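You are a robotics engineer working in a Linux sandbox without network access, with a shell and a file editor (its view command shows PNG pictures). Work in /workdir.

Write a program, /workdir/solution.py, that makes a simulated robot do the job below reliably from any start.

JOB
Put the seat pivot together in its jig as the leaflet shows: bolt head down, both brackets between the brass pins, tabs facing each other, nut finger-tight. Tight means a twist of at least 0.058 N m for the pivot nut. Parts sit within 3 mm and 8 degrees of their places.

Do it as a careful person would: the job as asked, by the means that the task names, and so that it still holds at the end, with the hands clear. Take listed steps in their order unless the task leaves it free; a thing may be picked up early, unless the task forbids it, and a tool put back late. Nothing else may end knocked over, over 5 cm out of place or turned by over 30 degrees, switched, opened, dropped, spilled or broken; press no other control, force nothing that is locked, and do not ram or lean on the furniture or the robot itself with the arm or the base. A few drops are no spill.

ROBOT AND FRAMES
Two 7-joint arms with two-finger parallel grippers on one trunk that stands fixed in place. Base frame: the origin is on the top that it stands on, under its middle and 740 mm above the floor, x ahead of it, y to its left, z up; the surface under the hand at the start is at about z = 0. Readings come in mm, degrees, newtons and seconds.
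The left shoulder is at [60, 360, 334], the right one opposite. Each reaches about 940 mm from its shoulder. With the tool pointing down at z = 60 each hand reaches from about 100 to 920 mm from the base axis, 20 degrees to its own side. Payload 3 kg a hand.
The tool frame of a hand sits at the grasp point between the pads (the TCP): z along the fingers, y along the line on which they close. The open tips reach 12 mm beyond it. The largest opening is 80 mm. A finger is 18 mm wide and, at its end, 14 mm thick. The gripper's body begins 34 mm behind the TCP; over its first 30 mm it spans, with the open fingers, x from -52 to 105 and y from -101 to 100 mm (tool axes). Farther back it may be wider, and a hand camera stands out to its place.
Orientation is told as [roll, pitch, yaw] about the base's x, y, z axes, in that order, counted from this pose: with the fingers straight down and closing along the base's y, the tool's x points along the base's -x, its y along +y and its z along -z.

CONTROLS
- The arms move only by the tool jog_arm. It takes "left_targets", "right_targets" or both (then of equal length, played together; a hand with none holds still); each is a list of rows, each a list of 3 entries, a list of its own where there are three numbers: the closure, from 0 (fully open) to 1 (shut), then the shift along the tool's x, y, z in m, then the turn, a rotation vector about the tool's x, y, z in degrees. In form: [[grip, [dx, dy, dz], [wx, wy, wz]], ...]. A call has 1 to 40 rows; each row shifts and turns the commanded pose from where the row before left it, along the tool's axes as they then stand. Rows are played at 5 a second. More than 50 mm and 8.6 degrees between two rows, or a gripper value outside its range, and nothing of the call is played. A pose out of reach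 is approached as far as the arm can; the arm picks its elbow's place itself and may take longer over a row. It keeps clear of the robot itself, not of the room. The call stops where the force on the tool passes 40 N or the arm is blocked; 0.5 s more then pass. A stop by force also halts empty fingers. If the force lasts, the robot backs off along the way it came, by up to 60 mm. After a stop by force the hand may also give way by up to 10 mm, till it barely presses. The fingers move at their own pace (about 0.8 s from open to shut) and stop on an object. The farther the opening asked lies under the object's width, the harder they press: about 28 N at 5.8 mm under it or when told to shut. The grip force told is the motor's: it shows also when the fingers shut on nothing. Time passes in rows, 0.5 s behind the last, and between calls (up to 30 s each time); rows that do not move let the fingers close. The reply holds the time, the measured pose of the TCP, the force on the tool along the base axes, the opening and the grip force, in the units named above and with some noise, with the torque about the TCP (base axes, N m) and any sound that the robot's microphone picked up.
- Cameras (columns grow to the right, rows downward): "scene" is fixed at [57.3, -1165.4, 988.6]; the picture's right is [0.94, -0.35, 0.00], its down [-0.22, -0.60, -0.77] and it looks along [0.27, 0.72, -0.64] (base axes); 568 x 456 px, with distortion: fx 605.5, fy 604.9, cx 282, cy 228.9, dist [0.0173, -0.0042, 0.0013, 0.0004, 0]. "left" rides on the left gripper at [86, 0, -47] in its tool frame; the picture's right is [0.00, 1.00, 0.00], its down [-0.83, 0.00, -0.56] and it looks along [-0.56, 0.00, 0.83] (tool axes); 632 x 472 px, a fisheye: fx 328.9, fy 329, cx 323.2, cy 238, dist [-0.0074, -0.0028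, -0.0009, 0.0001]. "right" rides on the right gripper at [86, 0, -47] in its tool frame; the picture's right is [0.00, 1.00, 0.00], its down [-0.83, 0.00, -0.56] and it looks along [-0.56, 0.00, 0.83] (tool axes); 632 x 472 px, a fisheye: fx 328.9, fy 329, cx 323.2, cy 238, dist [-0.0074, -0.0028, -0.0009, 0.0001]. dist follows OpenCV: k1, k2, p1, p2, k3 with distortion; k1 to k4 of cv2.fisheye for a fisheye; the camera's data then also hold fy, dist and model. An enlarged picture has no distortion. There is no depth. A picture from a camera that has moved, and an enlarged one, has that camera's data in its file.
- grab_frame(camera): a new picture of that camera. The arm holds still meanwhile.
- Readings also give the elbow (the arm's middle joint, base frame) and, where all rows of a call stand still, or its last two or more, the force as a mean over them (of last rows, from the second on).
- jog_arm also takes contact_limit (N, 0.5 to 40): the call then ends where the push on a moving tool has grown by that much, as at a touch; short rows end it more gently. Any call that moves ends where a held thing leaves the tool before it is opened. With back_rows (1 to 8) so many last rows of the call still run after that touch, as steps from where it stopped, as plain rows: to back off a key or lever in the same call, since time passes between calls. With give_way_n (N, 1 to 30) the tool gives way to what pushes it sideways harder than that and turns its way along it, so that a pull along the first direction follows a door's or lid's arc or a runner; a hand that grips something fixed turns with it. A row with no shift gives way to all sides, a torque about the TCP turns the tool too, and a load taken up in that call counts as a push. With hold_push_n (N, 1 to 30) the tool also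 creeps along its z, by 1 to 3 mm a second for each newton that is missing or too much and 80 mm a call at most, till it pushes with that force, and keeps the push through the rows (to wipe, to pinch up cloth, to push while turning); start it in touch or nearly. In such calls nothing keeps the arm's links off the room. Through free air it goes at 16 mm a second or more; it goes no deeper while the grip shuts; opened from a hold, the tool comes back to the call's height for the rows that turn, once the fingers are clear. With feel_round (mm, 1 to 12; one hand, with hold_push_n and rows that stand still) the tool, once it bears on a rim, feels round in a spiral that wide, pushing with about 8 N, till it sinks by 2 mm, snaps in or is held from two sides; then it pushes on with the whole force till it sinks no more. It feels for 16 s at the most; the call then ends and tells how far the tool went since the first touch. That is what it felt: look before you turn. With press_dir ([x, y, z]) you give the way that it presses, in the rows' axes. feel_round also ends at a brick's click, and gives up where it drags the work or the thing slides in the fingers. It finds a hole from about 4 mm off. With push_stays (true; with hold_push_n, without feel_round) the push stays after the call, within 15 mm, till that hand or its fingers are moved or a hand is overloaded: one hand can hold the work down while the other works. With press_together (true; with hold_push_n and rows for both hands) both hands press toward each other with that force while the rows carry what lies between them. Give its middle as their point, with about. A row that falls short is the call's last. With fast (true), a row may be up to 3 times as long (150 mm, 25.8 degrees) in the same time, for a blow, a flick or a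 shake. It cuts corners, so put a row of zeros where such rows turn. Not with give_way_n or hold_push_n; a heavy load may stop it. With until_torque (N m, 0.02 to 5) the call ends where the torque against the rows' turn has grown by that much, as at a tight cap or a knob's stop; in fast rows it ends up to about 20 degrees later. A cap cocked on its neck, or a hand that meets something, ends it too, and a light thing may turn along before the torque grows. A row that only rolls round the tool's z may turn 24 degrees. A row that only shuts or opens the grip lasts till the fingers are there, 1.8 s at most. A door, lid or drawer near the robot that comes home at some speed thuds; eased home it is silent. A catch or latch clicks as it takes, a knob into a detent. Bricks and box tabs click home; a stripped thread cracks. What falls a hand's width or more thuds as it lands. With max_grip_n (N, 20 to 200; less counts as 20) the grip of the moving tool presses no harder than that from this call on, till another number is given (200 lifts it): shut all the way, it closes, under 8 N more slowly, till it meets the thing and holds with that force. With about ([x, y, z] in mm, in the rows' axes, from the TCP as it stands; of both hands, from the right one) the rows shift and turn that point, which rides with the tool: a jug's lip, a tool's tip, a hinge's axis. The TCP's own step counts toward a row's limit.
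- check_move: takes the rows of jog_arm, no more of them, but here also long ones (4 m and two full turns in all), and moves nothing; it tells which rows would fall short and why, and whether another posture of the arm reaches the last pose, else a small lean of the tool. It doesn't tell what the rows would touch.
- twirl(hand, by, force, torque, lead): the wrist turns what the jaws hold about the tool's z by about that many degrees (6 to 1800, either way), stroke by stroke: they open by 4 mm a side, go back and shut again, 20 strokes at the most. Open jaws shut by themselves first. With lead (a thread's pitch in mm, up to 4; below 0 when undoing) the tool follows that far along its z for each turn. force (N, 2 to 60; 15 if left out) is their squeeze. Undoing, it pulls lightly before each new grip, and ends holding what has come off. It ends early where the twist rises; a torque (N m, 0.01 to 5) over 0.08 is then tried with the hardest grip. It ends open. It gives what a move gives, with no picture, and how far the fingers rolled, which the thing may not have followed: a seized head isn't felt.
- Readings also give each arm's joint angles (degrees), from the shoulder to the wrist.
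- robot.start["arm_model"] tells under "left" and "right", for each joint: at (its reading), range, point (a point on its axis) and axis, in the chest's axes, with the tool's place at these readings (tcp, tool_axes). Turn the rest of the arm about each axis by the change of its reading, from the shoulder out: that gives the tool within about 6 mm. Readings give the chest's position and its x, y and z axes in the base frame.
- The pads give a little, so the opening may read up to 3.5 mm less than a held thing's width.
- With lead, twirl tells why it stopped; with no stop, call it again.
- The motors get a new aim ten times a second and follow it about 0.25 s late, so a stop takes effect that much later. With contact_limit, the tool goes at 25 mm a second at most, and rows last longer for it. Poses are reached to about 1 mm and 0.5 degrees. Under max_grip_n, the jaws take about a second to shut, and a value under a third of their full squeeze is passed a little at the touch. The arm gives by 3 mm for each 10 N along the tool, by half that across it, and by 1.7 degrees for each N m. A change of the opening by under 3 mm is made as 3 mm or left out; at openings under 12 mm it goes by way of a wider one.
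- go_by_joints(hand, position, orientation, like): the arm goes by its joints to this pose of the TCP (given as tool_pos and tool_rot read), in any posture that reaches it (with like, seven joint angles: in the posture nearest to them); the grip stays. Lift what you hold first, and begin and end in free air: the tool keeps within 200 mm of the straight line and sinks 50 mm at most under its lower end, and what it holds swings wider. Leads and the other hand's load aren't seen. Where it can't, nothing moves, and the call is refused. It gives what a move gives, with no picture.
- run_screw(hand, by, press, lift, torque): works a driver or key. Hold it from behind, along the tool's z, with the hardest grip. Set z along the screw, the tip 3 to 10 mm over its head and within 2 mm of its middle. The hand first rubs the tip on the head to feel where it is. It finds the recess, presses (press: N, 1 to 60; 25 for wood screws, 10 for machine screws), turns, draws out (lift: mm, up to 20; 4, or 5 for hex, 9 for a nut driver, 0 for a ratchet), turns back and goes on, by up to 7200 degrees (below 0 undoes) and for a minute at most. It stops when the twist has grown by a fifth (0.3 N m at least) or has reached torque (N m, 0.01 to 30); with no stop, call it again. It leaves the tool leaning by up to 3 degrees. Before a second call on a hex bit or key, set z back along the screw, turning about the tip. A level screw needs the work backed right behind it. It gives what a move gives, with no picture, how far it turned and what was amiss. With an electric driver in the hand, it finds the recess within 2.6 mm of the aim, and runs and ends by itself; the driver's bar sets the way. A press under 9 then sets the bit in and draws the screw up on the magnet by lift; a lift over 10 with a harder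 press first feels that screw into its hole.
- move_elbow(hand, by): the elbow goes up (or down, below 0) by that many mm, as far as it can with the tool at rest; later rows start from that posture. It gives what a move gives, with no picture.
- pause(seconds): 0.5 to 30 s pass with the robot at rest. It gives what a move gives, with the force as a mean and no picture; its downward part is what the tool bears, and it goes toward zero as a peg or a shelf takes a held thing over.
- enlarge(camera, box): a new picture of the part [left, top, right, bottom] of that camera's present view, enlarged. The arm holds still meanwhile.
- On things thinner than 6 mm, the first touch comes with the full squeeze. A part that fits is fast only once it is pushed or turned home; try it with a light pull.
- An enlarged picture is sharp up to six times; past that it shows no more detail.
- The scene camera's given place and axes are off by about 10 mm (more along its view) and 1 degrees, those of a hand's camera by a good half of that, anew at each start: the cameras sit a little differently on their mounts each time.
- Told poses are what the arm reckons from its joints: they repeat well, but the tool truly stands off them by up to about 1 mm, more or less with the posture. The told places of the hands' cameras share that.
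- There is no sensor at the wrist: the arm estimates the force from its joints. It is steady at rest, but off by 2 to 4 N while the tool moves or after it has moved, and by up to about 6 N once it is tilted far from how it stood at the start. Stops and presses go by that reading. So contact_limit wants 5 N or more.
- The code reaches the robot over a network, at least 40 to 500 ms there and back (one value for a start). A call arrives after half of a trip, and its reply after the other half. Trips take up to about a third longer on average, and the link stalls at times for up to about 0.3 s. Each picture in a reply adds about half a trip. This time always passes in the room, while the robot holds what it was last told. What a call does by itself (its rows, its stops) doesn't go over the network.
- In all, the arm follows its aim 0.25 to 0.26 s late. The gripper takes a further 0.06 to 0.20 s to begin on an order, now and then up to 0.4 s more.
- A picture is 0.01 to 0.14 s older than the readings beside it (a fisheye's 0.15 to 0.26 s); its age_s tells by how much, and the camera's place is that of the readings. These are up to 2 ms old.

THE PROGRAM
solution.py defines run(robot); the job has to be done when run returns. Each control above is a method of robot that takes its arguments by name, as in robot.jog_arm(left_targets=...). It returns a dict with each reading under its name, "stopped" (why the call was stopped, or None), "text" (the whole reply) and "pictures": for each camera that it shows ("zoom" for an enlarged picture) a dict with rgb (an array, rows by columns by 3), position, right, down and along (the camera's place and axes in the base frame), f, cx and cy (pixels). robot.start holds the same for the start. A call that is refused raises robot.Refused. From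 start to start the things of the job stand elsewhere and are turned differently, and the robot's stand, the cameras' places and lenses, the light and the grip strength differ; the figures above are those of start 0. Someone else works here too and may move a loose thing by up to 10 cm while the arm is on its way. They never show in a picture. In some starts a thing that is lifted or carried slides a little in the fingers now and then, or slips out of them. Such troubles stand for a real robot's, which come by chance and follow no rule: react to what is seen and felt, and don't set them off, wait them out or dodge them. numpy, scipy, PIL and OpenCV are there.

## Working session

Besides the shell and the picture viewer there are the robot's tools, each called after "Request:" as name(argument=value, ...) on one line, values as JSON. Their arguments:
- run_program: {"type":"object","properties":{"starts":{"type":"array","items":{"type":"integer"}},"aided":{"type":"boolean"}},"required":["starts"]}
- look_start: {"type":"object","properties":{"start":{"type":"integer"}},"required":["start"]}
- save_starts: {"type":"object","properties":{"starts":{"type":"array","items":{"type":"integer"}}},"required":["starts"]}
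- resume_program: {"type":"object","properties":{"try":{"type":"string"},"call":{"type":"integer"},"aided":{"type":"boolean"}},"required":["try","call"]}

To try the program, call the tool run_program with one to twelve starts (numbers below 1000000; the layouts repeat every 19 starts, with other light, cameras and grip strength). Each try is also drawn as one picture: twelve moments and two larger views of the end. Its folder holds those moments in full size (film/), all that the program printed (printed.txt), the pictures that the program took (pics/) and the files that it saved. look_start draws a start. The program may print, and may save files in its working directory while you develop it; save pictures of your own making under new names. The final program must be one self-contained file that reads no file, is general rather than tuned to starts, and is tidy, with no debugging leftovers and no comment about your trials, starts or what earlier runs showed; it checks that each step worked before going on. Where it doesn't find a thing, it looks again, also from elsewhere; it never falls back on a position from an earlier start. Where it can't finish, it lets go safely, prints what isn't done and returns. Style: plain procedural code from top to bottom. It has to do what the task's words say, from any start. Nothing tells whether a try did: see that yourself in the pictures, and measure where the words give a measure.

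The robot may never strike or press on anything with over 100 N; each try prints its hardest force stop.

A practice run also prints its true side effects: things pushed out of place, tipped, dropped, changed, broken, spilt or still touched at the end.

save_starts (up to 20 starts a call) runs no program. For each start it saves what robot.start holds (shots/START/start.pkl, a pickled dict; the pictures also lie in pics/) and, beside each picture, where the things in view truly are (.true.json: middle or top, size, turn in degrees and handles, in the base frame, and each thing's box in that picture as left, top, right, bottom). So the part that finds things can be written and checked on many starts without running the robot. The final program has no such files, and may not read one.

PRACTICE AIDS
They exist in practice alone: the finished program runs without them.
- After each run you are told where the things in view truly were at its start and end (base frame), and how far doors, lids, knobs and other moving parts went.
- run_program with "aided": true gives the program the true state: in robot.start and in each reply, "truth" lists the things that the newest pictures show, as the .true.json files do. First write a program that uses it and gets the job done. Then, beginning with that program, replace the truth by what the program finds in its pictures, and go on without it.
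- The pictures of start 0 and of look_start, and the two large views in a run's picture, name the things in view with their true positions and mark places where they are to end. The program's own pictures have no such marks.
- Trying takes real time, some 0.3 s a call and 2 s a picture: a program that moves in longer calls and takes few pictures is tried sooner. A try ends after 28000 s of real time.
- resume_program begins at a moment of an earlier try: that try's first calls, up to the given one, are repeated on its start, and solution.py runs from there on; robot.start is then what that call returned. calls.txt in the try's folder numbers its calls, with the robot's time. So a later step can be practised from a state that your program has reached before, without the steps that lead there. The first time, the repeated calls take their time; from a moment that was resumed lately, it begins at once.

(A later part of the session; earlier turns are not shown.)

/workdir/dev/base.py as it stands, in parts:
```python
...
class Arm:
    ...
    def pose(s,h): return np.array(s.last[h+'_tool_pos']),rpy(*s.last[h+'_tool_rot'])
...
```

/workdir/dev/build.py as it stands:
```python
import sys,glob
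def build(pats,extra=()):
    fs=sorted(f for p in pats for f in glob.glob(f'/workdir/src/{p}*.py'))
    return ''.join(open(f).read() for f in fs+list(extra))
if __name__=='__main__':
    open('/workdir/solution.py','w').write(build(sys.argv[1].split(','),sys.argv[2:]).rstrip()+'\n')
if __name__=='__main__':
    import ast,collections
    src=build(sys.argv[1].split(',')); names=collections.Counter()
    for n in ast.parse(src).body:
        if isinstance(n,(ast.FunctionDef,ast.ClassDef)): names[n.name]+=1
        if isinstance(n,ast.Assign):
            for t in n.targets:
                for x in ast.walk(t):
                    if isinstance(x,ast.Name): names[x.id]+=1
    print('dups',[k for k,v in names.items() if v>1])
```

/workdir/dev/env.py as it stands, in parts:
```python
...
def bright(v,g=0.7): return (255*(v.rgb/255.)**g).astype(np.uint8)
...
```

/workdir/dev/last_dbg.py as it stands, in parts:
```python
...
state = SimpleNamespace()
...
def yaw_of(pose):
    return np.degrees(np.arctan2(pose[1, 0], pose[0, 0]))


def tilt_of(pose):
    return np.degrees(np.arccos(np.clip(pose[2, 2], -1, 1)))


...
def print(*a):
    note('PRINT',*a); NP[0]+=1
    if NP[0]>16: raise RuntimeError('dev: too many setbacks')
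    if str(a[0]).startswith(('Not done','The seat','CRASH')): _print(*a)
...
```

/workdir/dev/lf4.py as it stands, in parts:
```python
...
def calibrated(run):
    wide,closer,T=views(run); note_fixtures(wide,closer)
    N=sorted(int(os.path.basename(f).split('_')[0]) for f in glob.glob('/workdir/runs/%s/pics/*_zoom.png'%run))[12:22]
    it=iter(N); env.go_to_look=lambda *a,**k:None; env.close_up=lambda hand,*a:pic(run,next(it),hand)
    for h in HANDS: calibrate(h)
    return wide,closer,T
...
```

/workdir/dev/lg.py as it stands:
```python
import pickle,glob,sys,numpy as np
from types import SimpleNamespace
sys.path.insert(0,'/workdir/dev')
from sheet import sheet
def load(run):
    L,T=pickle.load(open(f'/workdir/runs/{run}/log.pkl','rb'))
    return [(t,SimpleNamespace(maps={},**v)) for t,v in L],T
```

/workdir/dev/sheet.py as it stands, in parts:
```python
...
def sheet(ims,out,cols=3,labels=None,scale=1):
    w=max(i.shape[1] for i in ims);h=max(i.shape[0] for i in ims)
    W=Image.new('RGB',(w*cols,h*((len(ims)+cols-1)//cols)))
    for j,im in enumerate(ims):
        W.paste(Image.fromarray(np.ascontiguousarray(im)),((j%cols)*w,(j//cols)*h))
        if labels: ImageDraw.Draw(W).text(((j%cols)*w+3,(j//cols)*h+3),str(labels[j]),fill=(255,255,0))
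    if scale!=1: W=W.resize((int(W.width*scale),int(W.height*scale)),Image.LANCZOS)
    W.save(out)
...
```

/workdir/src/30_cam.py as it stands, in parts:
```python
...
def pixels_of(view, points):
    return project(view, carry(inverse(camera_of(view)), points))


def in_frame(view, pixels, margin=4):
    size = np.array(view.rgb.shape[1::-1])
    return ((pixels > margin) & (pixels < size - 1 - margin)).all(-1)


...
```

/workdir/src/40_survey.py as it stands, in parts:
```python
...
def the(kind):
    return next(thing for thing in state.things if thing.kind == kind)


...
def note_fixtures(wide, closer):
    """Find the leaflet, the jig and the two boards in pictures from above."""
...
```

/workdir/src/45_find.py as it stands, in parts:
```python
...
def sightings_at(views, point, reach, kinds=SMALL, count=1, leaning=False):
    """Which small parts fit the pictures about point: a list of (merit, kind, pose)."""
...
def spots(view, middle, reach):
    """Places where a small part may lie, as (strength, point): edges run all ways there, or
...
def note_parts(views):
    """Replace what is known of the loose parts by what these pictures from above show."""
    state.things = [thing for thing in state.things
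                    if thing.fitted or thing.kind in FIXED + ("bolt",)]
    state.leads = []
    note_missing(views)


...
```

```bash
cd /workdir; cat src/60_job.py
```

```text
# ---------------------------------------------------------------- picking up

def size_in_view(kind, pose):
    """The radius that a close picture of the part has to cover."""
    return 70 if is_large(kind, pose) else 36 if kind == "tube" else 22


def look_before_grasp(hand, thing):
    """Measure the part once more from just above it. Returns the change of its pose."""
    kind, pose = thing.kind, thing.pose
    middle = middle_of(kind, pose)
    view = close_up(hand, middle, size_in_view(kind, pose))
    slack = (1.5, 1.5, 0.7, 0.5, 0.5, 1) if is_large(kind, pose) else (2, 2, 0.3, 0, 0, 3)
    blockers = near_to(obstacles([thing]), np.array([middle, camera_of(view)[:3, 3]]), 50)
    support, thing.pose = match(view, kind, [pose], shift(*middle), 5, slack, blockers)
    note("before grasp", kind, support, middle_of(kind, thing.pose) - middle, view=view, items=[(kind, thing.pose)])
    if support < 0.42:
        forget(thing)
        state.lost_at = middle
        raise Setback("the %s is no longer where it was" % kind)
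    return thing.pose @ inverse(pose)


def holding(hand):
    held = state.held[hand]
    return held.width - 5 < state.reading[hand + "_finger_gap"] < held.width + 2.5


def check_grip(hand):
    if not holding(hand):
        raise Setback("the fingers do not hold the %s" % state.held[hand].kind)


def held_at(view, kind, pose, pinch):
    """The fit of a held part, which may have swung about the pinch: (support, pose)."""
    rolls = (0, 6, -6, 12, -12, 20, -20) if kind in BRACKETS else (0,)
    swing = 180 if kind == "nut" else 90 if kind in RINGS else 50
    fits, blockers = [], solids_of("jig") if kind == "bolt" else []
    for angles in (range(-12, 13, 2), range(-swing, swing, 5)):
        poses = [pinch @ turn(x=roll) @ turn(y=angle) @ inverse(pinch) @ pose
                 for roll in rolls for angle in sorted(angles, key=abs)]
        fits.append(match(view, kind, poses, facing_plane(view, view.target), 7,
                          (2, 0.5, 2, 2, 4, 2), blockers, pinch))
        if fits[0][0] > 0.58:
            break
    return fits[-1] if fits[-1][0] > max(0.4, fits[0][0] + 0.08) else fits[0]


def look_at_held(hand):
    """Measure how the part sits between the fingers."""
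    check_grip(hand)
    held, tool = state.held[hand], tool_pose(hand)
    kind, pose = held.kind, tool @ held.pose
    pinch = tool @ shift(*held.pinch)
    if kind == "bolt":
        middle, radius = carry(pose, (0, 0, -40)), 62
    else:
        middle, radius = middle_of(kind, pose), size_in_view(kind, pose)
    views = [close_up(hand, middle, radius)]
    support, pose = held_at(views[0], kind, pose, pinch)
    if kind == "bolt" and not is_lying(held.taken_from):
        head, jig = carry(pose, (0, 0, 3 - BOLT_LENGTH)), solids_of("jig")
        views.append(close_up(hand, head, 16))
        poses = [pose @ turn(z=yaw) for yaw in range(-30, 30, 3)]
        pose = search(views[1:], kind, poses, 1.5, 0.25, 1, facing_plane(views[1], head), jig)[0][1]
        support, pose = refine(views, kind, pose, (0.5, 0.5, 1, 0.3, 0.3, 3), 0.4, jig, wobble=0)
    elif kind in BRACKETS:
        views.append(close_up(hand, pose[:3, 3], 24))
        support, pose = refine(views, kind, pose, (1, 1, 1, 1, 1, 1), 0.4, wobble=0)
    change = inverse(tool @ held.pose) @ pose
    note("held", kind, support, change[:3, 3], twist_of(change), state.reading[hand + "_finger_gap"], view=views[-1], items=[(kind, pose)])
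    if support < (0.3 if kind == "bolt" else 0.35):
        raise Setback("the %s cannot be made out between the fingers" % kind)
    held.pose = inverse(tool) @ pose
    if tilt_of(change) > 25:
        raise Setback("the %s has swung round between the fingers" % kind)


def pick_up(thing, plan):
    """Grasp the part as planned, lift it and see how it is held."""
    kind, hand, poses, width = thing.kind, plan.hand, plan.poses, plan.width
    set_opening(hand, plan.opening)
    travel(hand, *poses)
    play(hand, still(hand))
    grasp = look_before_grasp(hand, thing) @ poses[1]
    for distance, step in ((30, 5), (8, 5), (3, 2.5), (0, 1.5)):
        if press(hand, backed_off(grasp, distance), step) and distance:
            raise Setback("the fingers met something above the %s" % kind)
    note("at grasp", (inverse(grasp) @ tool_pose(hand))[:3, 3])
    tool = tool_pose(hand)
    state.grip[hand] = 1.0
    play(hand, still(hand, 3))
    pose = inverse(tool) @ thing.pose
    points = carry(pose, skin(SOLIDS[kind], 2))
    pinched = points[(np.abs(points - (0, 0, 1)) < (9, plan.opening / 2 + 4, 11)).all(1)]
    middle = (pinched.min(0) + pinched.max(0)) / 2
    forget(thing)
    state.held[hand] = SimpleNamespace(kind=kind, width=width, pinch=middle * (1, 0, 1),
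                                       pose=shift(y=-middle[1]) @ pose, taken_at=tool,
                                       taken_from=thing.pose)
    check_grip(hand)
    glide(hand, shift(z=45) @ tool, length=9)
    look_at_held(hand)


# ---------------------------------------------------------------- putting in place

FIRM = 30.0
TIGHT = 0.12
PITCH = 1.25


def nearest_alike(kind, seat, pose):
    """Of the poses in which the part sits in its seat, the one that is nearest to pose."""
    if kind in BRACKETS:
        return seat
    period = 60 if kind == "bolt" else 1
    flips = (0, 180) if kind in RINGS else (0,)
    alike = [seat @ turn(z=yaw) @ turn(x=flip) for yaw in range(0, 360, period) for flip in flips]
    return min(alike, key=lambda each: np.linalg.norm(twist_of(inverse(each) @ pose)))


def leaning_to(tip):
    """The motion that takes the upright stack to one whose bolt points to tip."""
    foot = the("jig").pose @ shift(z=POCKET_FLOOR + 3)
    axis = unit(carry(inverse(foot), tip))
    return foot @ turn(*np.degrees(np.cross(UP, axis))) @ inverse(foot)


def carried_by(hand):
    held = state.held[hand]
    return [] if held is None else placed(tool_pose(hand) @ held.pose, SOLIDS[held.kind])


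def look_at_jig(hand):
    """Measure the jig as this hand now sees it, and move the fitted parts' poses with it."""
    jig = the("jig")
    view = close_up(hand, carry(jig.pose, (18, 8, 45)), 85)
    support, pose = refine([view], "jig", jig.pose, (1.5, 1.5, 1, 0, 0, 0.15), 1.2,
                           carried_by(hand) + fitted_solids())
    note("jig", support, pose[:3, 3], yaw_of(pose), view=view, items=[("jig", pose)])
    if support < 0.35:
        raise Setback("the jig cannot be made out")
    if not fitted_solids():
        view = close_up(hand, carry(pose, (0, 0, PLATE_TOP)), 18)
        support, pose = refine([view], "jig", pose, (0.3, 0.3, 0, 0, 0, 0), 0.4, carried_by(hand))
        note("pocket", support, pose[:3, 3], view=view, items=[("jig", pose)])
    change = pose @ inverse(jig.pose)
    for thing in state.things:
        if thing.fitted or thing is jig:
            thing.pose = change @ thing.pose


def look_at_tip(hand):
    """Measure where the fitted bolt's tip is; the bolt may lean in its pocket."""
    upright, blockers = seat_of("bolt"), carried_by(hand) + solids_of("jig")
    stack = fitted_solids()[len(SOLIDS["bolt"]):]
    view = close_up(hand, upright[:3, 3] - 4 * UP, 22)
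    lean = leaning_to(bolt_at(view, upright, 12, blockers + stack)[1][:3, 3])
    support, pose = refine([view], "bolt", lean @ upright, (0.5, 0.5, 0.4, 0, 0, 0), 0.4,
                           blockers + placed(lean, stack))
    note("tip", support, pose[:3, 3] - upright[:3, 3], view=view, items=[("bolt", pose)])
    if support < 0.28:
        raise Setback("the bolt's tip cannot be made out")
    return pose[:3, 3]


def lookout(hand, hover):
    """A pose beside hover from which the held part does not hide where it is to go."""
    held = state.held[hand]
    heights = (PLATE_TOP,) if held.kind == "bolt" else (POCKET_FLOOR + BOLT_LENGTH - 8, PIN_TOP)
    ring = arc((0, 0), 6, 0, 315, 8)
    goal = carry(the("jig").pose, [(x, y, z) for x, y in ring for z in heights])
    carried = placed(held.pose, SOLIDS[held.kind]) + fingers(held.width)
    pins = placed(the("jig").pose, SOLIDS["jig"][-2:])
    points = hand_points(hand, 8)
    options = []
    for radius in (0, 8, 16, 26, 38):
        for offset in arc((0, 0), radius, 0, 330, 12):
            tool = shift(*offset) @ hover
            covered = hidden(placed(tool, carried) + pins, carry(tool, CAMERA_PLACE), goal, -1.5)
            options.append((covered.mean() + radius / 400, tool))
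    for _, tool in sorted(options, key=lambda option: option[0]):
        if hand_room(points, steps(hover, tool, 8, 8), obstacles()) > 4:
            return tool
    return hover


def aim_at_seat(hand, hover):
    """From above the jig: the tool's poses for the part to meet the bolt, and to be seated."""
    held = state.held[hand]
    glide(hand, lookout(hand, hover), length=20)
    look_at_held(hand)
    look_at_jig(hand)
    seat = nearest_alike(held.kind, seat_of(held.kind), tool_pose(hand) @ held.pose)
    seated = seat @ inverse(held.pose)
    entry = shift(z=entry_height(held.kind)) @ seated
    if held.kind == "nut":
        entry = leaning_to(look_at_tip(hand)) @ entry
    elif held.kind != "bolt":
        entry = shift(*look_at_tip(hand)[:2] - seat[:2, 3]) @ entry
    return entry, seated


def height_over(hand, pose):
    return tool_pose(hand)[2, 3] - pose[2, 3]


def feel_way_in(hand, entry):
    """Lower the held part to its entry and a little beyond. Returns whether it went in."""
    held = state.held[hand]
    rim_level = (entry @ held.pose)[2, 3]
    for height, step, limit in ((9, 4, 6), (4.5, 2, 6), (1.5, 1.2, 6), (-6, 1.0, 10)):
        if press(hand, shift(z=height) @ entry, step, limit):
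            break
    note("went to", height, tool_pose(hand)[:3, 3] - entry[:3, 3], state.reading[hand + "_wrist_force"])
    if held.kind != "tube":
        look_at_held(hand)
    depth = rim_level - (tool_pose(hand) @ held.pose)[2, 3]
    note("depth", depth)
    if held.kind == "tube" and depth > -1.5 or held.kind == "spacer" and 1.2 < depth < 3:
        # A ring that binds must be pushed on: drawing it back would lift the bolt.
        for limit in (FIRM, FIRM + 8):
            press(hand, shift(z=-14) @ entry, 1.5, limit)
            note("pushed", tool_pose(hand)[:3, 3] - entry[:3, 3], state.reading[hand + "_wrist_force"])
            if height_over(hand, entry) < -4:
                break
        return height_over(hand, entry) < -1.5
    return depth > 2.5


def let_go(hand):
    held = state.held[hand]
    set_opening(hand, held.width + 8)
    state.held[hand] = None


def slide_home(hand, hover, drop):
    """Bring the held part into its pocket or onto the bolt, and down to where it is let go."""
    kind = state.held[hand].kind
    limit = FIRM if kind == "tube" else 10
    for offset in [(0, 0), (0, 0)] + list(arc((0, 0), 0.6, 0, 300, 6)):
        entry, seated = aim_at_seat(hand, hover)
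        glide(hand, shift(z=HOVER - 4) @ entry)
        if feel_way_in(hand, shift(*offset) @ entry):
            if height_over(hand, seated) > drop + 4:
                press(hand, shift(z=drop + 3) @ seated, 4, limit)
            press(hand, shift(z=drop or -1.5) @ seated, 1.0, limit)
            note("seated", drop, tool_pose(hand)[:3, 3] - seated[:3, 3], state.reading[hand + "_wrist_force"])
            check_grip(hand)
            return entry
        print("The %s did not go in; aiming anew" % kind)
        glide(hand, shift(z=HOVER) @ entry, length=6)
    raise Setback("the %s does not go in" % kind)


def tighten(hand, seated):
    """Turn the nut between the fingers. Returns whether it ran home and is tight."""
    rolled = 0
    for _ in range(5):
        reply = command("twirl", hand=hand, by=900, force=15, torque=TIGHT, lead=PITCH)
        note("twirl", reply["stopped"], reply["fingers rolled"], reply["strokes"], tool_pose(hand)[:3, 3] - seated[:3, 3])
        rolled += abs(reply["fingers rolled"])
        if "torque asked for" in (reply["stopped"] or "") and abs(reply["fingers rolled"]) < 30:
            return rolled > 900
        if height_over(hand, seated) < -3:
            break
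    return False


def screw_on(hand, hover):
    """Set the held nut on the bolt's tip and turn it until it is tight; else take it off again."""
    entry, seated = aim_at_seat(hand, hover)
    glide(hand, shift(z=HOVER - 4) @ entry)
    press(hand, shift(z=4) @ entry, 2)
    press(hand, entry @ shift(z=4), 0.8)
    note("nut at", tool_pose(hand)[:3, 3] - entry[:3, 3], state.reading[hand + "_wrist_force"])
    check_grip(hand)
    if tighten(hand, seated):
        return entry
    for _ in range(3):
        command("twirl", hand=hand, by=-1200, force=15, lead=-PITCH)
        note("undo", tool_pose(hand)[:3, 3] - seated[:3, 3], state.reading[hand + "_finger_gap"])
        if holding(hand):
            break
    else:
        let_go(hand)
        state.lost_at = seated[:3, 3]
    raise Setback("the nut did not run home")


def height_on_bolt(view, thing):
    """Find a fitted part along the bolt. Returns the support and its height above its seat."""
    kind, seat = thing.kind, thing.pose
    others = solids_of("jig") + fitted_solids(leave_out=thing)
    if kind == "bolt":
        support, pose = bolt_at(view, seat, 3, others)
        height = np.linalg.norm((pose - seat)[:3, 3])
    else:
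        top = POCKET_FLOOR + BOLT_LENGTH - seat[2, 3]
        turns = [turn(z=yaw) for yaw in range(0, 60, 10)] if kind == "nut" else [turn()]
        if kind in BRACKETS:
            turns = [turn(z=35) @ turn(y=droop) @ turn(z=-35) for droop in (0, 3, 6, 9)]
        poses = [shift(z=z) @ seat @ each for z in np.arange(0, top, 1.5) for each in turns]
        cell = cell_for(view, seat[:3, 3])
        guesses = search([view], kind, poses, 2, cell, 4, seat, others)
        fits = []
        for guess in [seat] + [pose for _, pose in guesses]:
            guess = shift(*(seat - guess)[:2, 3] / 2) @ guess
            fits.append(refine([view], kind, guess, (0.5, 0.5, 1.5, 1.5, 1.5, 2), 1.2, others))
        support, pose = max(fits, key=lambda fit: fit[0] - 0.002 * fit[1][2, 3])
        height = pose[2, 3] - seat[2, 3]
    note("on bolt", kind, support, height, (pose - seat)[:2, 3], tilt_of(pose), view=view, items=[(kind, pose)])
    return support, height


def is_seated(hand, thing):
    """Look whether the part just let go sits on its seat, from elsewhere too if need be."""
    middle, seen = middle_of(thing.kind, thing.pose), False
    radius = 70 if thing.kind in BRACKETS else 24 + HEIGHT.get(thing.kind, 0) / 2
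    for yaws in (None, (0, 40, -40), (-80, -120, 80, 120)):
        try:
            if yaws:
                go_to_look([hand], middle, 220, 35, yaws, state.things)
            look_at_jig(hand)
            for lift in (0, 45) if thing.pose[2, 3] < 70 else (0,):
                support, height = height_on_bolt(close_up(hand, middle + lift * UP, radius), thing)
                if support > 0.38 and height < 3.5:
                    return True
                seen = seen or support > 0.45
        except Setback as setback:
            print("Could not look at the stack:", setback)
    if seen and thing.kind != "bolt":
        return False
    forget(thing)
    state.lost_at = middle
    raise Setback("the %s is not in its place" % thing.kind)


def press_down(hand, thing):
    """Push the top part of the stack home, with a fingertip on each side of the bolt."""
    top = thing.pose[2, 3] + HEIGHT[thing.kind] / 2
    points, ways = hand_skin(12, 3), []
    for yaw in range(0, 360, 30):
        home = pointing_down((*thing.pose[:2, 3], top + 12), yaw)
        if hand_room(points, [shift(z=2) @ home], solids_of("jig", "leaflet")) > 2:
            ways.append((0, [shift(z=PIN_TOP + 55 - top) @ home, home]))
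    poses = easiest(hand, ways)[1]
    if poses is None:
        raise Setback("the %s cannot be pressed down" % thing.kind)
    travel(hand, *poses)
    set_opening(hand, 12)
    before = the("jig").pose
    look_at_jig(hand)
    home = the("jig").pose @ inverse(before) @ poses[1]
    for limit in (FIRM, FIRM + 8):
        if height_over(hand, home) > 8:
            press(hand, shift(z=5) @ home, 3, limit)
        press(hand, shift(z=-14) @ home, 1.2, limit)
        note("pressed", tool_pose(hand)[:3, 3] - home[:3, 3], state.reading[hand + "_wrist_force"], state.reading[hand + "_finger_gap"])
        if height_over(hand, home) < 2.2:
            break
    glide(hand, poses[0], length=12)


def put_in_place(hand):
    """Carry the held part to the jig, set it on its seat and see that it is there."""
    held = state.held[hand]
    kind = held.kind
    seats = [seat_of(kind) @ turn(z=yaw) for yaw in range(0, 360, 60)] if kind == "bolt" else None
    poses = easiest(hand, ways_to_put(kind, inverse(held.pose), held.width, 0, seats))[1]
    if poses is None:
        raise Setback("the %s cannot be put in place as it is held" % kind)
    drop = poses[1][2, 3] - poses[0][2, 3] + entry_height(kind) + HOVER
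    travel(hand, *poses)
    entry = screw_on(hand, poses[0]) if kind == "nut" else slide_home(hand, poses[0], drop)
    let_go(hand)
    thing = add_thing(kind, seat_of(kind))
    thing.fitted, thing.hand = True, hand
    glide(hand, shift(z=(entry - tool_pose(hand))[2, 3] + HOVER + 10) @ tool_pose(hand), length=12)


def make_sure(thing):
    """See that the part last put in place sits on its seat, and help it there if not."""
    kind, hand = thing.kind, thing.hand
    if kind == "tube":
        press_down(hand, thing)
    if is_seated(hand, thing):
        return
    if thing.pose[2, 3] < 50:
        print("The %s sits high, out of the fingertips' reach; the tube will push it home" % kind)
        return
    if kind != "nut":
        press_down(hand, thing)
    if kind == "nut" or not is_seated(hand, thing):
        raise Setback("the %s sits too high" % kind)


# ---------------------------------------------------------------- the job

def withdraw(hand):
    """Raise a hand that stands close to things."""
    tool = tool_pose(hand)
    if hand_room(hand_points(hand, 10), [tool], obstacles() + TABLE, 60) < 30:
        play(hand, rows_through(hand, [backed_off(tool, 45)], 8) + still(hand), contact_limit=15)


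def set_down(hand):
    """Set the held part down in a free place."""
    held = state.held[hand]
    withdraw(hand)
    above, down, clear = plan_to_set_down(hand)
    travel(hand, above, down, clear)
    if not press(hand, shift(z=6) @ down, 4):
        press(hand, down, 1.2)
    check_grip(hand)
    note("set down", tool_pose(hand)[:3, 3] - down[:3, 3], (tool_pose(hand) @ held.pose)[:3, 3], tilt_of(tool_pose(hand) @ held.pose), tilt_of(down))
    add_thing(held.kind, tool_pose(hand) @ held.pose)
    let_go(hand)
    glide(hand, clear, length=8)


def set_aside(thing):
    """Move a part that lies awkwardly to the open table."""
    plan = plan_grasp(thing, for_jig=False)
    if plan is None:
        forget(thing)
        state.visits.append((middle_of(thing.kind, thing.pose)[:2], None))
        raise Setback("there is no way to grasp the %s" % thing.kind)
    print("Moving the %s to a better place" % thing.kind)
    pick_up(thing, plan)
    set_down(plan.hand)


def clear_the_jig():
    """Move the small parts away that the growing stack would hem in."""
    for thing in list(state.things):
        if (thing.kind in SMALL and np.linalg.norm((thing.pose - the("jig").pose)[:2, 3]) < 260
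                and hemmed_in_later(thing)):
            seen = inspect(thing.kind, thing.pose)
            if seen is not None:
                set_aside(seen)


def recover():
    """After a setback: empty the hands, and look for a part that has gone astray."""
    for hand in HANDS:
        held = state.held[hand]
        if held is not None:
            play(hand, still(hand, 4))
            if holding(hand):
                set_down(hand)
            else:
                state.lost_at = middle_of(held.kind, tool_pose(hand) @ held.pose)
                let_go(hand)
        withdraw(hand)
    if state.lost_at is not None:
        place, state.lost_at = state.lost_at, None
        look_around(place)


def persist(what, action, *arguments):
    """Carry out an action, in several attempts if need be."""
    for attempt in range(7):
        check_time()
        try:
            if attempt:
                recover()
            return action(*arguments)
        except Setback as setback:
            print("Setback with %s: %s" % (what, setback))
    raise GiveUp("gave up on %s" % what)


def fetch(kind):
    """Pick up the next part so that it can go into the jig, after moving it if it lies badly.

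    Returns the hand that holds it.
    """
    for _ in range(4):
        thing = locate(kind)
        plan = plan_grasp(thing, for_jig=True) if right_side_up(kind, thing.pose) else None
        if plan is not None:
            pick_up(thing, plan)
            return plan.hand
        set_aside(thing)
    raise Setback("the %s cannot be grasped so that it fits" % kind)


def fit(step):
    """Fetch the part of this step and put it in place."""
    if steps_done() == step:
        put_in_place(fetch(ORDER[step]))
    make_sure([thing for thing in state.things if thing.fitted][-1])


def lower_here(hand):
    """Lower the held part onto whatever is under it, and let go."""
    press(hand, shift(z=12 - tool_pose(hand)[2, 3]) @ tool_pose(hand), 4)
    let_go(hand)


def finish():
    """Leave the hands empty and clear of the work."""
    for hand in HANDS:
        for action in (set_down, lower_here, withdraw, park):
            try:
                if state.held[hand] is not None or action in (withdraw, park):
                    action(hand)
            except (Setback, GiveUp) as setback:
                print("While clearing the %s hand: %s" % (hand, setback))


def get_bearings():
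    """Survey the table, find how the cameras sit, and note where everything is."""
    wide, closer = survey()
    note_fixtures(wide, closer)
    for hand in HANDS:
        calibrate(hand)
    jig = the("jig").pose
    note_fixtures(wide, closer)
    the("jig").pose = jig
    note_parts(closer)


def run(robot):
    begin(robot)
    done = 0
    try:
        persist("finding the jig", get_bearings)
        persist("clearing the jig", clear_the_jig)
        for kind in ORDER:
            persist("the " + kind, fit, done)
            done += 1
        print("The seat pivot is assembled and its nut is tight.")
    except GiveUp as reason:
        print("Not done (%s). Still to be fitted: %s." % (reason, ", ".join(ORDER[done:])))
    finish()
```

```bash
cd /workdir; cat src/40_survey.py | sed -n '60,150p'; cat dev/env.py | head -80; head -c 600 runs/054_start120/calls.txt
```

```text
    sheet = carry(SHEET, np.mgrid[-200:201:25, 10:140:30, 0:1].reshape(3, -1).T)
    ground = np.mgrid[-300:301:25, -125:-60:15, 0:1].reshape(3, -1).T
    ground = ground[(np.abs(ground[:, 0]) > 220) | (ground[:, 1] < -105)]
    scores = 0
    for points, sign in ((sheet, -0.5), (ground, 0.5)):
        places = points @ poses[:, :3, :3].transpose(0, 2, 1) + poses[:, None, :3, 3]
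        votes, weight = 0, 10
        for view in views:
            if "table" not in view.maps:
                view.maps["table"] = table_likeness(view)
            pixels = pixels_of(view, places.reshape(-1, 3)).reshape(len(poses), -1, 2)
            found = cv2.remap(view.maps["table"], pixels.astype(np.float32), None, cv2.INTER_LINEAR)
            votes, weight = votes + found.sum(1), weight + np.abs(found).sum(1)
        scores = scores + sign * votes / weight
    return scores


def find_leaflet(views):
    """The leaflet's pose, by its colour and its edges."""
    poses = np.array([shift(x, y) @ turn(z=yaw) for x in range(420, 760, 12)
                      for y in range(-500, 220, 20) for yaw in range(-118, -60, 4)])
    guesses = list(poses[np.argsort(-paper_scores(views, poses))[:6]])
    by_edges = find_fixture(views[1:3], "leaflet", 270, range(-120, -60, 2), 0, 4)[1]
    guesses += [guess @ shift(x) for guess in (guesses[0], by_edges) for x in range(-60, 61, 20)]
    fits = [refine(views, "leaflet", guess, ON_TABLE, 8, rounds=7, wobble=3) for guess in guesses]
    scores = paper_scores(views, np.array([pose for _, pose in fits]))
    return fits[np.argmax(scores + 0.3 * np.array([support for support, _ in fits]))][1]


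def note_fixtures(wide, closer):
    """Find the leaflet, the jig and the two boards in pictures from above."""
    state.things = []
    add_thing("leaflet", find_leaflet(wide))
    add_thing("jig", find_fixture(wide, "jig", 0, range(0, 360, 3), 14, 3)[1])
    for kind in ("board", "rest"):
        pose = find_fixture(wide, kind, 0, range(0, 360, 3), 7, 4)[1]
        fits = [refine(closer, kind, pose @ turn(z=yaw), ON_TABLE, 4, wobble=1) for yaw in (0, 180)]
        note(kind, [round(fit[0], 3) for fit in fits])
        add_thing(kind, max(fits, key=lambda fit: fit[0])[1])
    add_thing("bolt", the("board").pose @ shift(*CUP, 8 + BOLT_LENGTH))


def survey():
    """Take wide and closer pictures of the table from above."""
    for hand in HANDS:
        raised = shift(z=max(0, 430 - tool_pose(hand)[2, 3])) @ tool_pose(hand)
        glide(hand, raised, shift(x=min(0, 480 - raised[0, 3])) @ raised)
    add_thing("unknown", np.eye(4))
    wide, closer = [], []
    for hand, y in STATIONS:
        go_to_station(hand, 330, y)
        wide.append(enlarge(hand, [105, 21, 535, 451]))
        closer += [close_up(hand, np.array([x, y, 0.0]), 170) for x in (210, 480)]
    return wide, closer


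def calibrate(hand):
    """Find how the camera truly sits on the hand, from views of the jig from all round."""
    jig = the("jig")
    marks = np.array([(x, y, PLATE_TOP) for x in (-24, 82) for y in (-24, 66)])
    middle = carry(jig.pose, (25, 15, 25))
    views, sightings = [], []
    for yaw, distance, slant in ((-90, 230, 30), (-30, 330, 12), (30, 210, 35), (90, 230, 30),
                                 (145, 300, 15)):
        try:
            go_to_look([hand], middle, distance, slant, [yaw, yaw - 25, yaw + 25], [jig])
        except Setback as setback:
            print("Leaving out a view of the jig:", setback)
            continue
        view = close_up(hand, middle, 105)
        poses = [jig.pose @ turn(z=yaw) for yaw in range(-4, 5)]
        pose = search([view], "jig", poses, 30, 1.0, plane=shift(*middle[:2], PLATE_TOP))[0][1]
        support, pose = refine([view], "jig", pose, (8, 8, 8, 1, 1, 2), 3, rounds=16)
        if support > 0.4:
            views.append(view)
            sightings.append(inverse(camera_of(view)) @ pose)
    if len(views) < 3:
        raise Setback("the jig could not be made out with the %s camera" % hand)

    def misses(x):
        pose = jig.pose @ shift(*x[6:8]) @ turn(z=x[8])
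        gaps = [carry(view.told @ nudged(np.eye(4), x) @ sighting, marks) - carry(pose, marks)
                for view, sighting in zip(views, sightings)]
        return np.r_[np.ravel(gaps), x[:3] / 6, x[3:6] / 0.7]

    x = least_squares(misses, np.zeros(9), loss="soft_l1").x
    state.mount[hand] = nudged(np.eye(4), x)
    jig.pose = refine(views, "jig", jig.pose @ shift(*x[6:8]) @ turn(z=x[8]), ON_TABLE, 1.0,
                      mount_play=0.5)[1]


import sys,pickle,time,os
sys.path.insert(0,'/workdir/dev')
from build import build
from lg import *
exec(compile(build(os.environ.get('PARTS','0,1,2,3,4,5,6').split(',')),'<src>','exec'))
np.set_printoptions(precision=1,suppress=True,linewidth=170)
def setup(i):
    begin(SimpleNamespace(start=pickle.load(open(f'/workdir/shots/{i%19}/start.pkl','rb'))))
def survey_log(i): setup(i); return load('%s_start%d'%('006' if i<10 else '007',i))
def draw(view,items,blockers=(),gamma=0.7):
    im=(255*(view.rgb/255.)**gamma).astype(np.uint8).copy()
    for j,(kind,pose) in enumerate(items):
        e=shown_edges(view,kind,pose,list(blockers))
        for u in pixels_of(view,carry(pose,e[:,:3])): cv2.circle(im,(int(u[0]*16),int(u[1]*16)),16,[(0,255,0),(255,0,255),(255,255,0),(0,255,255)][j%4],-1,cv2.LINE_AA,4)
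    return im
def truths(T,name): return [t for t in T if name in t['name']]
def cal_log(run):
    setup(int(run.split('start')[1])); L,T=load(run); m,th=pickle.load(open(f'/workdir/runs/{run}/state.pkl','rb'))
    state.mount=m; state.things=[SimpleNamespace(kind=k,pose=p,fitted=False) for k,p in th if k in SOLIDS]; return L,T
def bright(v,g=0.7): return (255*(v.rgb/255.)**g).astype(np.uint8)
def rough_log(i):
    """survey log with the mounts roughly fitted to the true boards"""
    L,T=survey_log(i); f=f'/workdir/dev/cache/rough{i}.pkl'
    if not os.path.exists(f):
        W=[v for t,v in L if t=='wide']; th=[]
        for h,kind,V in(('left','board',W[:2]),('right','rest',W[2:])):
            t=truths(T,{'rest':'bracket rest'}.get(kind,kind))[0]; p=shift(*t['centre'][:2])@turn(z=t['yaw'])
            q=max([refine([v],kind,search([v],kind,[p],30,2)[0][1],ON_TABLE,3) for v in V],key=lambda r:r[0])[1]
            state.mount[h]=shift(*V[0].told[:3,:3].T@(p[:3,3]-q[:3,3])); refine(V,kind,p,(.3,.3,0,0,0,.3),4,mount_play=1,rounds=20); th.append((kind,p))
        th+=[('leaflet',find_fixture(W[1:3],"leaflet",270,range(-120,-60,2),0,4)[1]),('jig',find_fixture(W[1:3],'jig',0,range(-100,-80,2),14,3)[1])]
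        os.makedirs('/workdir/dev/cache',exist_ok=True); pickle.dump((state.mount,th),open(f,'wb'))
    state.mount,th=pickle.load(open(f,'rb')); state.things=[SimpleNamespace(kind=k,pose=p,fitted=False) for k,p in th]; return L,T
def note(*a): print(*a)
def zooms(L):
    S=[v for t,v in L if t=='survey']
    for j,v in enumerate(S): v.target=np.array([(210,480)[j%2],v.told[1,3],0])
    return S
def restore(path):
    """load a state_<call>.pkl snapshot"""
    import re
    setup(int(re.search(r'start(\d+)',path).group(1))); d=pickle.load(open('/workdir/runs/'+path,'rb'))
    for k,v in d.items(): setattr(state,k,v)
def noted(path):
    """load an annotated view n/NNN.pkl -> view, items"""
    import re
    setup(int(re.search(r'start(\d+)',path).group(1))); v,items,m,th,a=pickle.load(open('/workdir/runs/'+path,'rb'))
    state.mount=m; state.things=[SimpleNamespace(**t) for t in th]; return SimpleNamespace(maps={},**v),items
1 2.2 s jog_arm
2 3.9 s jog_arm
3 6.5 s go_by_joints
4 9.0 s go_by_joints
5 11.3 s go_by_joints
6 12.6 s go_by_joints
7 13.4 s jog_arm
8 13.6 s enlarge
9 13.8 s enlarge
10 14.1 s enlarge
11 16.0 s go_by_joints
12 16.9 s jog_arm
13 17.1 s enlarge
14 17.3 s enlarge
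15 17.6 s enlarge
16 19.1 s go_by_joints
17 21.8 s go_by_joints
18 25.0 s go_by_joints
19 27.4 s go_by_joints
20 29.1 s go_by_joints
21 32.1 s go_by_joints
22 34.6 s go_by_joints
23 35.5 s jog_arm
24 35.7 s enlarge
25 35.9 s enlarge
26 36.2 s enlarge
27 38.7 s go_by_joints
28 40.3 s jog_arm
29 40.5 s enlarge
30 40.7 s enlarge
31 41.0 
```

```bash
cd /workdir/dev; cat lf4.py; cat sheet.py; cat ed.py; sed -n 1,115p ../src/30_cam.py
```

```text
from lf import *
import env
def calibrated(run):
    wide,closer,T=views(run); note_fixtures(wide,closer)
    N=sorted(int(os.path.basename(f).split('_')[0]) for f in glob.glob('/workdir/runs/%s/pics/*_zoom.png'%run))[12:22]
    it=iter(N); env.go_to_look=lambda *a,**k:None; env.close_up=lambda hand,*a:pic(run,next(it),hand)
    for h in HANDS: calibrate(h)
    return wide,closer,T
def one4(run):
    wide,closer,T=calibrated(run); state.things=[]
    for v in wide: v.maps={}
    pose=find_fixture(wide[1:3],"leaflet",270,range(-120,-60,2),0,4)[1]
    old=max([refine(wide[1:],"leaflet",pose@shift(x),ON_TABLE,8,rounds=7,wobble=3) for x in range(-180,181,20)],key=lambda f:f[0])[1]
    new=find_leaflet(wide); out=''
    if '108' in run:
        note_fixtures(wide,closer); forget(the('bolt')); t=add_thing('bolt',seat_at(0)); t.fitted=True
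        th=add_thing('lower bracket',shift(622.5,266.7,2.5)@turn(z=-142.6))
        for p in (old,new): the('leaflet').pose=p; out+=' plan:%s'%(plan_grasp(th,False) is not None)
    return run,truths(T,'leaflet')[0]['centre'][:2],'old',old[:2,3].round().tolist(),round(yaw_of(old)),'new',new[:2,3].round().tolist(),round(yaw_of(new)),out
if __name__=='__main__':
    for r in sys.argv[1:]: print(*one4(r))
import sys,pickle,glob,numpy as np
from PIL import Image,ImageDraw
def sheet(ims,out,cols=3,labels=None,scale=1):
    w=max(i.shape[1] for i in ims);h=max(i.shape[0] for i in ims)
    W=Image.new('RGB',(w*cols,h*((len(ims)+cols-1)//cols)))
    for j,im in enumerate(ims):
        W.paste(Image.fromarray(np.ascontiguousarray(im)),((j%cols)*w,(j//cols)*h))
        if labels: ImageDraw.Draw(W).text(((j%cols)*w+3,(j//cols)*h+3),str(labels[j]),fill=(255,255,0))
    if scale!=1: W=W.resize((int(W.width*scale),int(W.height*scale)),Image.LANCZOS)
    W.save(out)
if __name__=='__main__':
    d=sys.argv[1]; ids=[int(x) for x in sys.argv[3:]]
    sheet([pickle.load(open(f'{d}/s{i:03d}.pkl','rb'))['pic']['rgb'] for i in ids],sys.argv[2],labels=ids,cols=3 if len(ids)!=4 else 2)
def sub(p,a,b):
    p='/workdir/'+p; s=open(p).read(); assert s.count(a)==1,(p,a,s.count(a)); open(p,'w').write(s.replace(a,b))
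def redef(p,name,new):
    """replace top-level function `name` (and what follows up to the next top-level statement)"""
    import re
    p='/workdir/'+p; s=open(p).read(); m=re.search(r'^(@cache\n)?def %s\(.*?(?=^\S(?<!\))|\Z)'%name,s,re.S|re.M); assert m,name
    open(p,'w').write(s[:m.start()]+(new.strip('\n')+'\n\n\n' if new.strip() else '')+s[m.end():])
# ---------------------------------------------------------------- pictures

# Where the wanted view is out of reach: (more distance, least slant, the tool's lean).
VIEW_VARIANTS = ((0, 0, 0), (0, 0, -25), (50, 0, 0), (50, 0, -25),
                 (55, 40, 0), (55, 40, 25), (130, 0, -25), (130, 40, 0))


def as_view(picture, hand):
    """A picture with what is needed to measure in it."""
    u, _, v = np.linalg.svd(np.array([picture["right"], picture["down"], picture["along"]]).T)
    told = shift(*picture["position"])
    told[:3, :3] = u @ v
    return SimpleNamespace(
        rgb=picture["rgb"], told=told, hand=hand, tool=tool_pose(hand), maps={},
        opening=state.reading[hand + "_finger_gap"], dist=picture.get("dist"),
        focal=np.array([picture["f"], picture.get("fy", picture["f"])]),
        middle=np.array([picture["cx"], picture["cy"]]))


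def camera_of(view):
    return view.told @ state.mount[view.hand]


def project(view, points):
    """Pixels of points that are given in the camera's frame."""
    flat, depth = points[..., :2], points[..., 2:]
    if view.dist is None:
        return flat / np.maximum(depth, 1e-3) * view.focal + view.middle
    angle = np.arctan2(np.linalg.norm(flat, axis=-1, keepdims=True), depth)
    bent = angle * np.polyval(np.r_[view.dist[::-1], 1], angle ** 2)
    return unit(flat) * bent * view.focal + view.middle


def pixels_of(view, points):
    return project(view, carry(inverse(camera_of(view)), points))


def in_frame(view, pixels, margin=4):
    size = np.array(view.rgb.shape[1::-1])
    return ((pixels > margin) & (pixels < size - 1 - margin)).all(-1)


def present_view(hand):
    """The hand camera's lens and place as it now stands, without a new picture."""
    view = as_view(state.robot.start["pictures"][hand], hand)
    view.told = tool_pose(hand) @ state.camera_in_tool[hand]
    return view


def enlarge(hand, box):
    return as_view(command("enlarge", camera=hand, box=box)["pictures"]["zoom"], hand)


def close_up(hand, point, radius):
    """An enlarged picture of the ball of this radius round point."""
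    view = present_view(hand)
    middle = pixels_of(view, point)
    half = radius / np.linalg.norm(point - camera_of(view)[:3, 3]) * view.focal[0]
    low = np.maximum(middle - max(half, 30), 0)
    high = np.minimum(middle + max(half, 30), view.rgb.shape[1::-1])
    if (high - low < 20).any():
        raise Setback("the place to look at is out of the camera's view")
    view = enlarge(hand, [*low.tolist(), *high.tolist()])
    view.target = point
    return view


def viewing_pose(point, yaw, distance, slant, lean=0.0):
    """The tool pose whose camera sees point from this distance, slant degrees off plumb."""
    eye = shift(*point) @ turn(z=yaw) @ turn(y=-slant) @ shift(z=distance)
    return pointing_down(eye[:3, 3], yaw, lean) @ shift(*-CAMERA_PLACE)


def obstruction(eye, point, solids):
    """From 0, where the line of sight keeps well clear of the solids, to 1 where it is cut."""
    line = point + np.linspace(20, np.linalg.norm(eye - point), 60)[:, None] * unit(eye - point)
    return np.clip(1 - distance_to(solids, line).min() / 10, 0, 1)


def go_to_look(hands, point, distance, slant, yaws, leave_out=(), preference=2):
    """Bring a hand camera to see point, from the first of the yaws that suits. Returns both.

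    The first of the hands is favoured by so much.
    """
    options = []
    for hand in hands:
        if any(option[0] < preference + 1 for option in options):
            break
        points = hand_points(hand, 12)
        for rank, yaw in enumerate(yaws):
            for extra, least_slant, lean in VIEW_VARIANTS:
                pose = viewing_pose(point, yaw, distance + extra, max(slant, least_slant), lean)
                if hand_room(points, [pose], obstacles()) > 25:
                    cost, goal = best_posture(hand, [pose])
                    eye = carry(pose, CAMERA_PLACE)
                    cost += 8 * obstruction(eye, point, obstacles(leave_out) + ARM_FEET) ** 2
                    cost += 0.3 * rank + extra / 40 + abs(lean) / 50
                    cost += preference * hands.index(hand)
                    options.append((cost, hand, yaw, goal))
                    if cost < 2 + 0.3 * rank:
                        break
            if options and min(option[0] for option in options) < 1.5 + 0.3 * rank:
                break
    for cost, hand, yaw, goal in sorted(options, key=lambda option: option[0])[:4]:
        if np.isfinite(cost):
            try:
                park(OTHER[hand])
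                go_to_posture(hand, goal)
                play(hand, still(hand))
                return hand, yaw
            except Setback as setback:
                print("Trying another view:", setback)
    raise Setback("no place to look from")
```

```bash
cd /workdir/dev; cat > t120.py <<'E'
from lf4 import *
from sheet import sheet
run='054_start120'
wide,closer,T=calibrated(run)
jig=the('jig').pose; note_fixtures(wide,closer); the('jig').pose=jig
note_parts(closer)
for t in state.things: print(t.kind,t.pose[:3,3],round(yaw_of(t.pose)),round(tilt_of(t.pose)))
for m,k,p in sorted(state.leads,key=lambda l:-l[0]):
    if k=='spacer': print('lead',round(m,2),k,p[:3,3],round(tilt_of(p)))
P=np.array([191,-95,9.]); ims=[]
for v in closer:
    u=pixels_of(v,P)
    if in_frame(v,u):
        s=[(round(float(a),3),p) for a,p in spots(v,v.target,230) if np.linalg.norm(p-P)<20]
        print(v.target,u,s,[(round(m,2),k,p[:3,3],round(tilt_of(p))) for m,k,p in sightings_at([v],P,5)][:3])
        x,y=u.astype(int); ims.append(cv2.resize(np.pad(bright(v),((60,60),(60,60),(0,0)))[y:y+120,x:x+120],(420,420),interpolation=cv2.INTER_CUBIC))
sheet(ims,'/workdir/v/a.png',3)
pickle.dump((state.mount,state.things),open('cache/s120.pkl','wb'))
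# where the later zooms looked
for f in sorted(glob.glob('/workdir/runs/%s/pics/*_zoom.json'%run),key=lambda f:int(os.path.basename(f).split('_')[0])):
    p=json.load(open(f)); o=np.array(p['position']); a=np.array(p['along']); q=o+a*(8-o[2])/a[2]
    if np.linalg.norm(q-P)<30: print(os.path.basename(f),q,o,round(p['f']))
E
time python3 t120.py
```

```text
leaflet [ 604.7 -201.8    0. ] -93 0
jig [ 370.4 -130.7    0. ] -90 0
board [251.7  14.3   0. ] -106 0
rest [ 358.2 -412.4    0. ] -107 0
bolt [291.8  80.8 108.3] -106 0
lower bracket [ 362.7 -306.8   18.4] -107 2
upper bracket [ 377.8 -526.4    9.3] 59 19
tube [ 484.4 -141.5   11. ] 0 90
spacer [501.4 147.4   5.5] 0 0
nut [ 419.6 -169.8   23.7] -168 104
washer [231.8  40.9  18.5] 0 0
washer [247.8  93.9  18.4] 0 0
spacer [260.9 -44.3  13.4] 0 0
lead 1.05 spacer [501.4 147.4   5.5] 0
lead 1.04 spacer [502.  146.7   5.5] 0
lead 0.88 spacer [260.9 -44.3  13.4] 0
lead 0.84 spacer [287.8 -93.3   9. ] 90
lead 0.83 spacer [300.9 -47.6  17. ] 90
lead 0.79 spacer [300.2 -48.2   9. ] 90
lead 0.77 spacer [ 286.7 -100.     8.9] 90
lead 0.76 spacer [339.4 -84.3  18.9] 90
lead 0.75 spacer [ 327.8 -123.6   18.9] 90
lead 0.74 spacer [300.6 -58.4  16.9] 90
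lead 0.69 spacer [300.3 -54.4   8.8] 90
lead 0.67 spacer [360.4 -60.1   8.8] 90
lead 0.67 spacer [192.7 -94.7   9.1] 90
lead 0.67 spacer [360.  -59.1  18.8] 90
lead 0.66 spacer [ 328.5 -114.5   18.9] 90
lead 0.66 spacer [ 352.2 -276.9    8.8] 90
lead 0.63 spacer [ 349.2 -275.5   16.8] 90
lead 0.63 spacer [ 357.6 -279.5    8.8] 90
lead 0.63 spacer [259.8 -48.9  13.5] 0
lead 0.62 spacer [360.5 -60.2   8.8] 90
lead 0.62 spacer [360.  -59.1  18.8] 90
lead 0.6 spacer [ 328.1 -116.4   18.9] 90
lead 0.6 spacer [ 376.1 -526.7   13.5] 0
lead 0.59 spacer [ 300.1 -423.5    8.8] 90
lead 0.58 spacer [ 357.1 -279.1   16.8] 90
lead 0.58 spacer [ 375.7 -525.9    5.5] 0
lead 0.57 spacer [503.9 149.8   8.7] 90
lead 0.56 spacer [173.3 -33.7  16.8] 90
lead 0.56 spacer [170.5 -33.9   8.8] 90
lead 0.55 spacer [404.9 275.2   8.8] 90
lead 0.55 spacer [200.  -96.3   8.9] 90
lead 0.54 spacer [285.5 -92.    5.4] 0
lead 0.54 spacer [337.4  92.6  16.8] 90
lead 0.53 spacer [271.  264.6   8.8] 90
lead 0.53 spacer [260.3 -49.   16.8] 90
lead 0.53 spacer [ 455.8 -138.2    8.9] 90
lead 0.52 spacer [ 560.1 -523.8    8.9] 90
lead 0.51 spacer [ 448.4 -392.2    8.7] 90
[210. -20.   0.] [203.5 328.2] [(0.092, array([195., -93.,  12.]))] [(np.float64(0.59), 'nut', array([192.2, -86.9,   7.7]), 104), (np.float64(0.57), 'spacer', array([197.3, -95. ,   8.9]), 90), (np.float64(0.51), 'spacer', array([194.2, -95.1,   5.4]), 0)]
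[ 210. -250.    0.] [558.8 349.1] [(0.088, array([ 201., -101.,   12.]))] [(np.float64(0.57), 'nut', array([188.1, -91.5,   4.5]), 0), (np.float64(0.57), 'spacer', array([200. , -96.3,   8.8]), 90), (np.float64(0.56), 'nut', array([198.9, -90. ,   7.8]), 104)]
458_zoom.json [ 192.9 -109.4    8. ] [ 190.3 -209.1  155.3] 1876
810_zoom.json [ 201.8 -108.5    8. ] [ 203.3 -208.6  155. ] 1874
real	1m34.888s
user	1m35.014s
sys	0m0.911s
```

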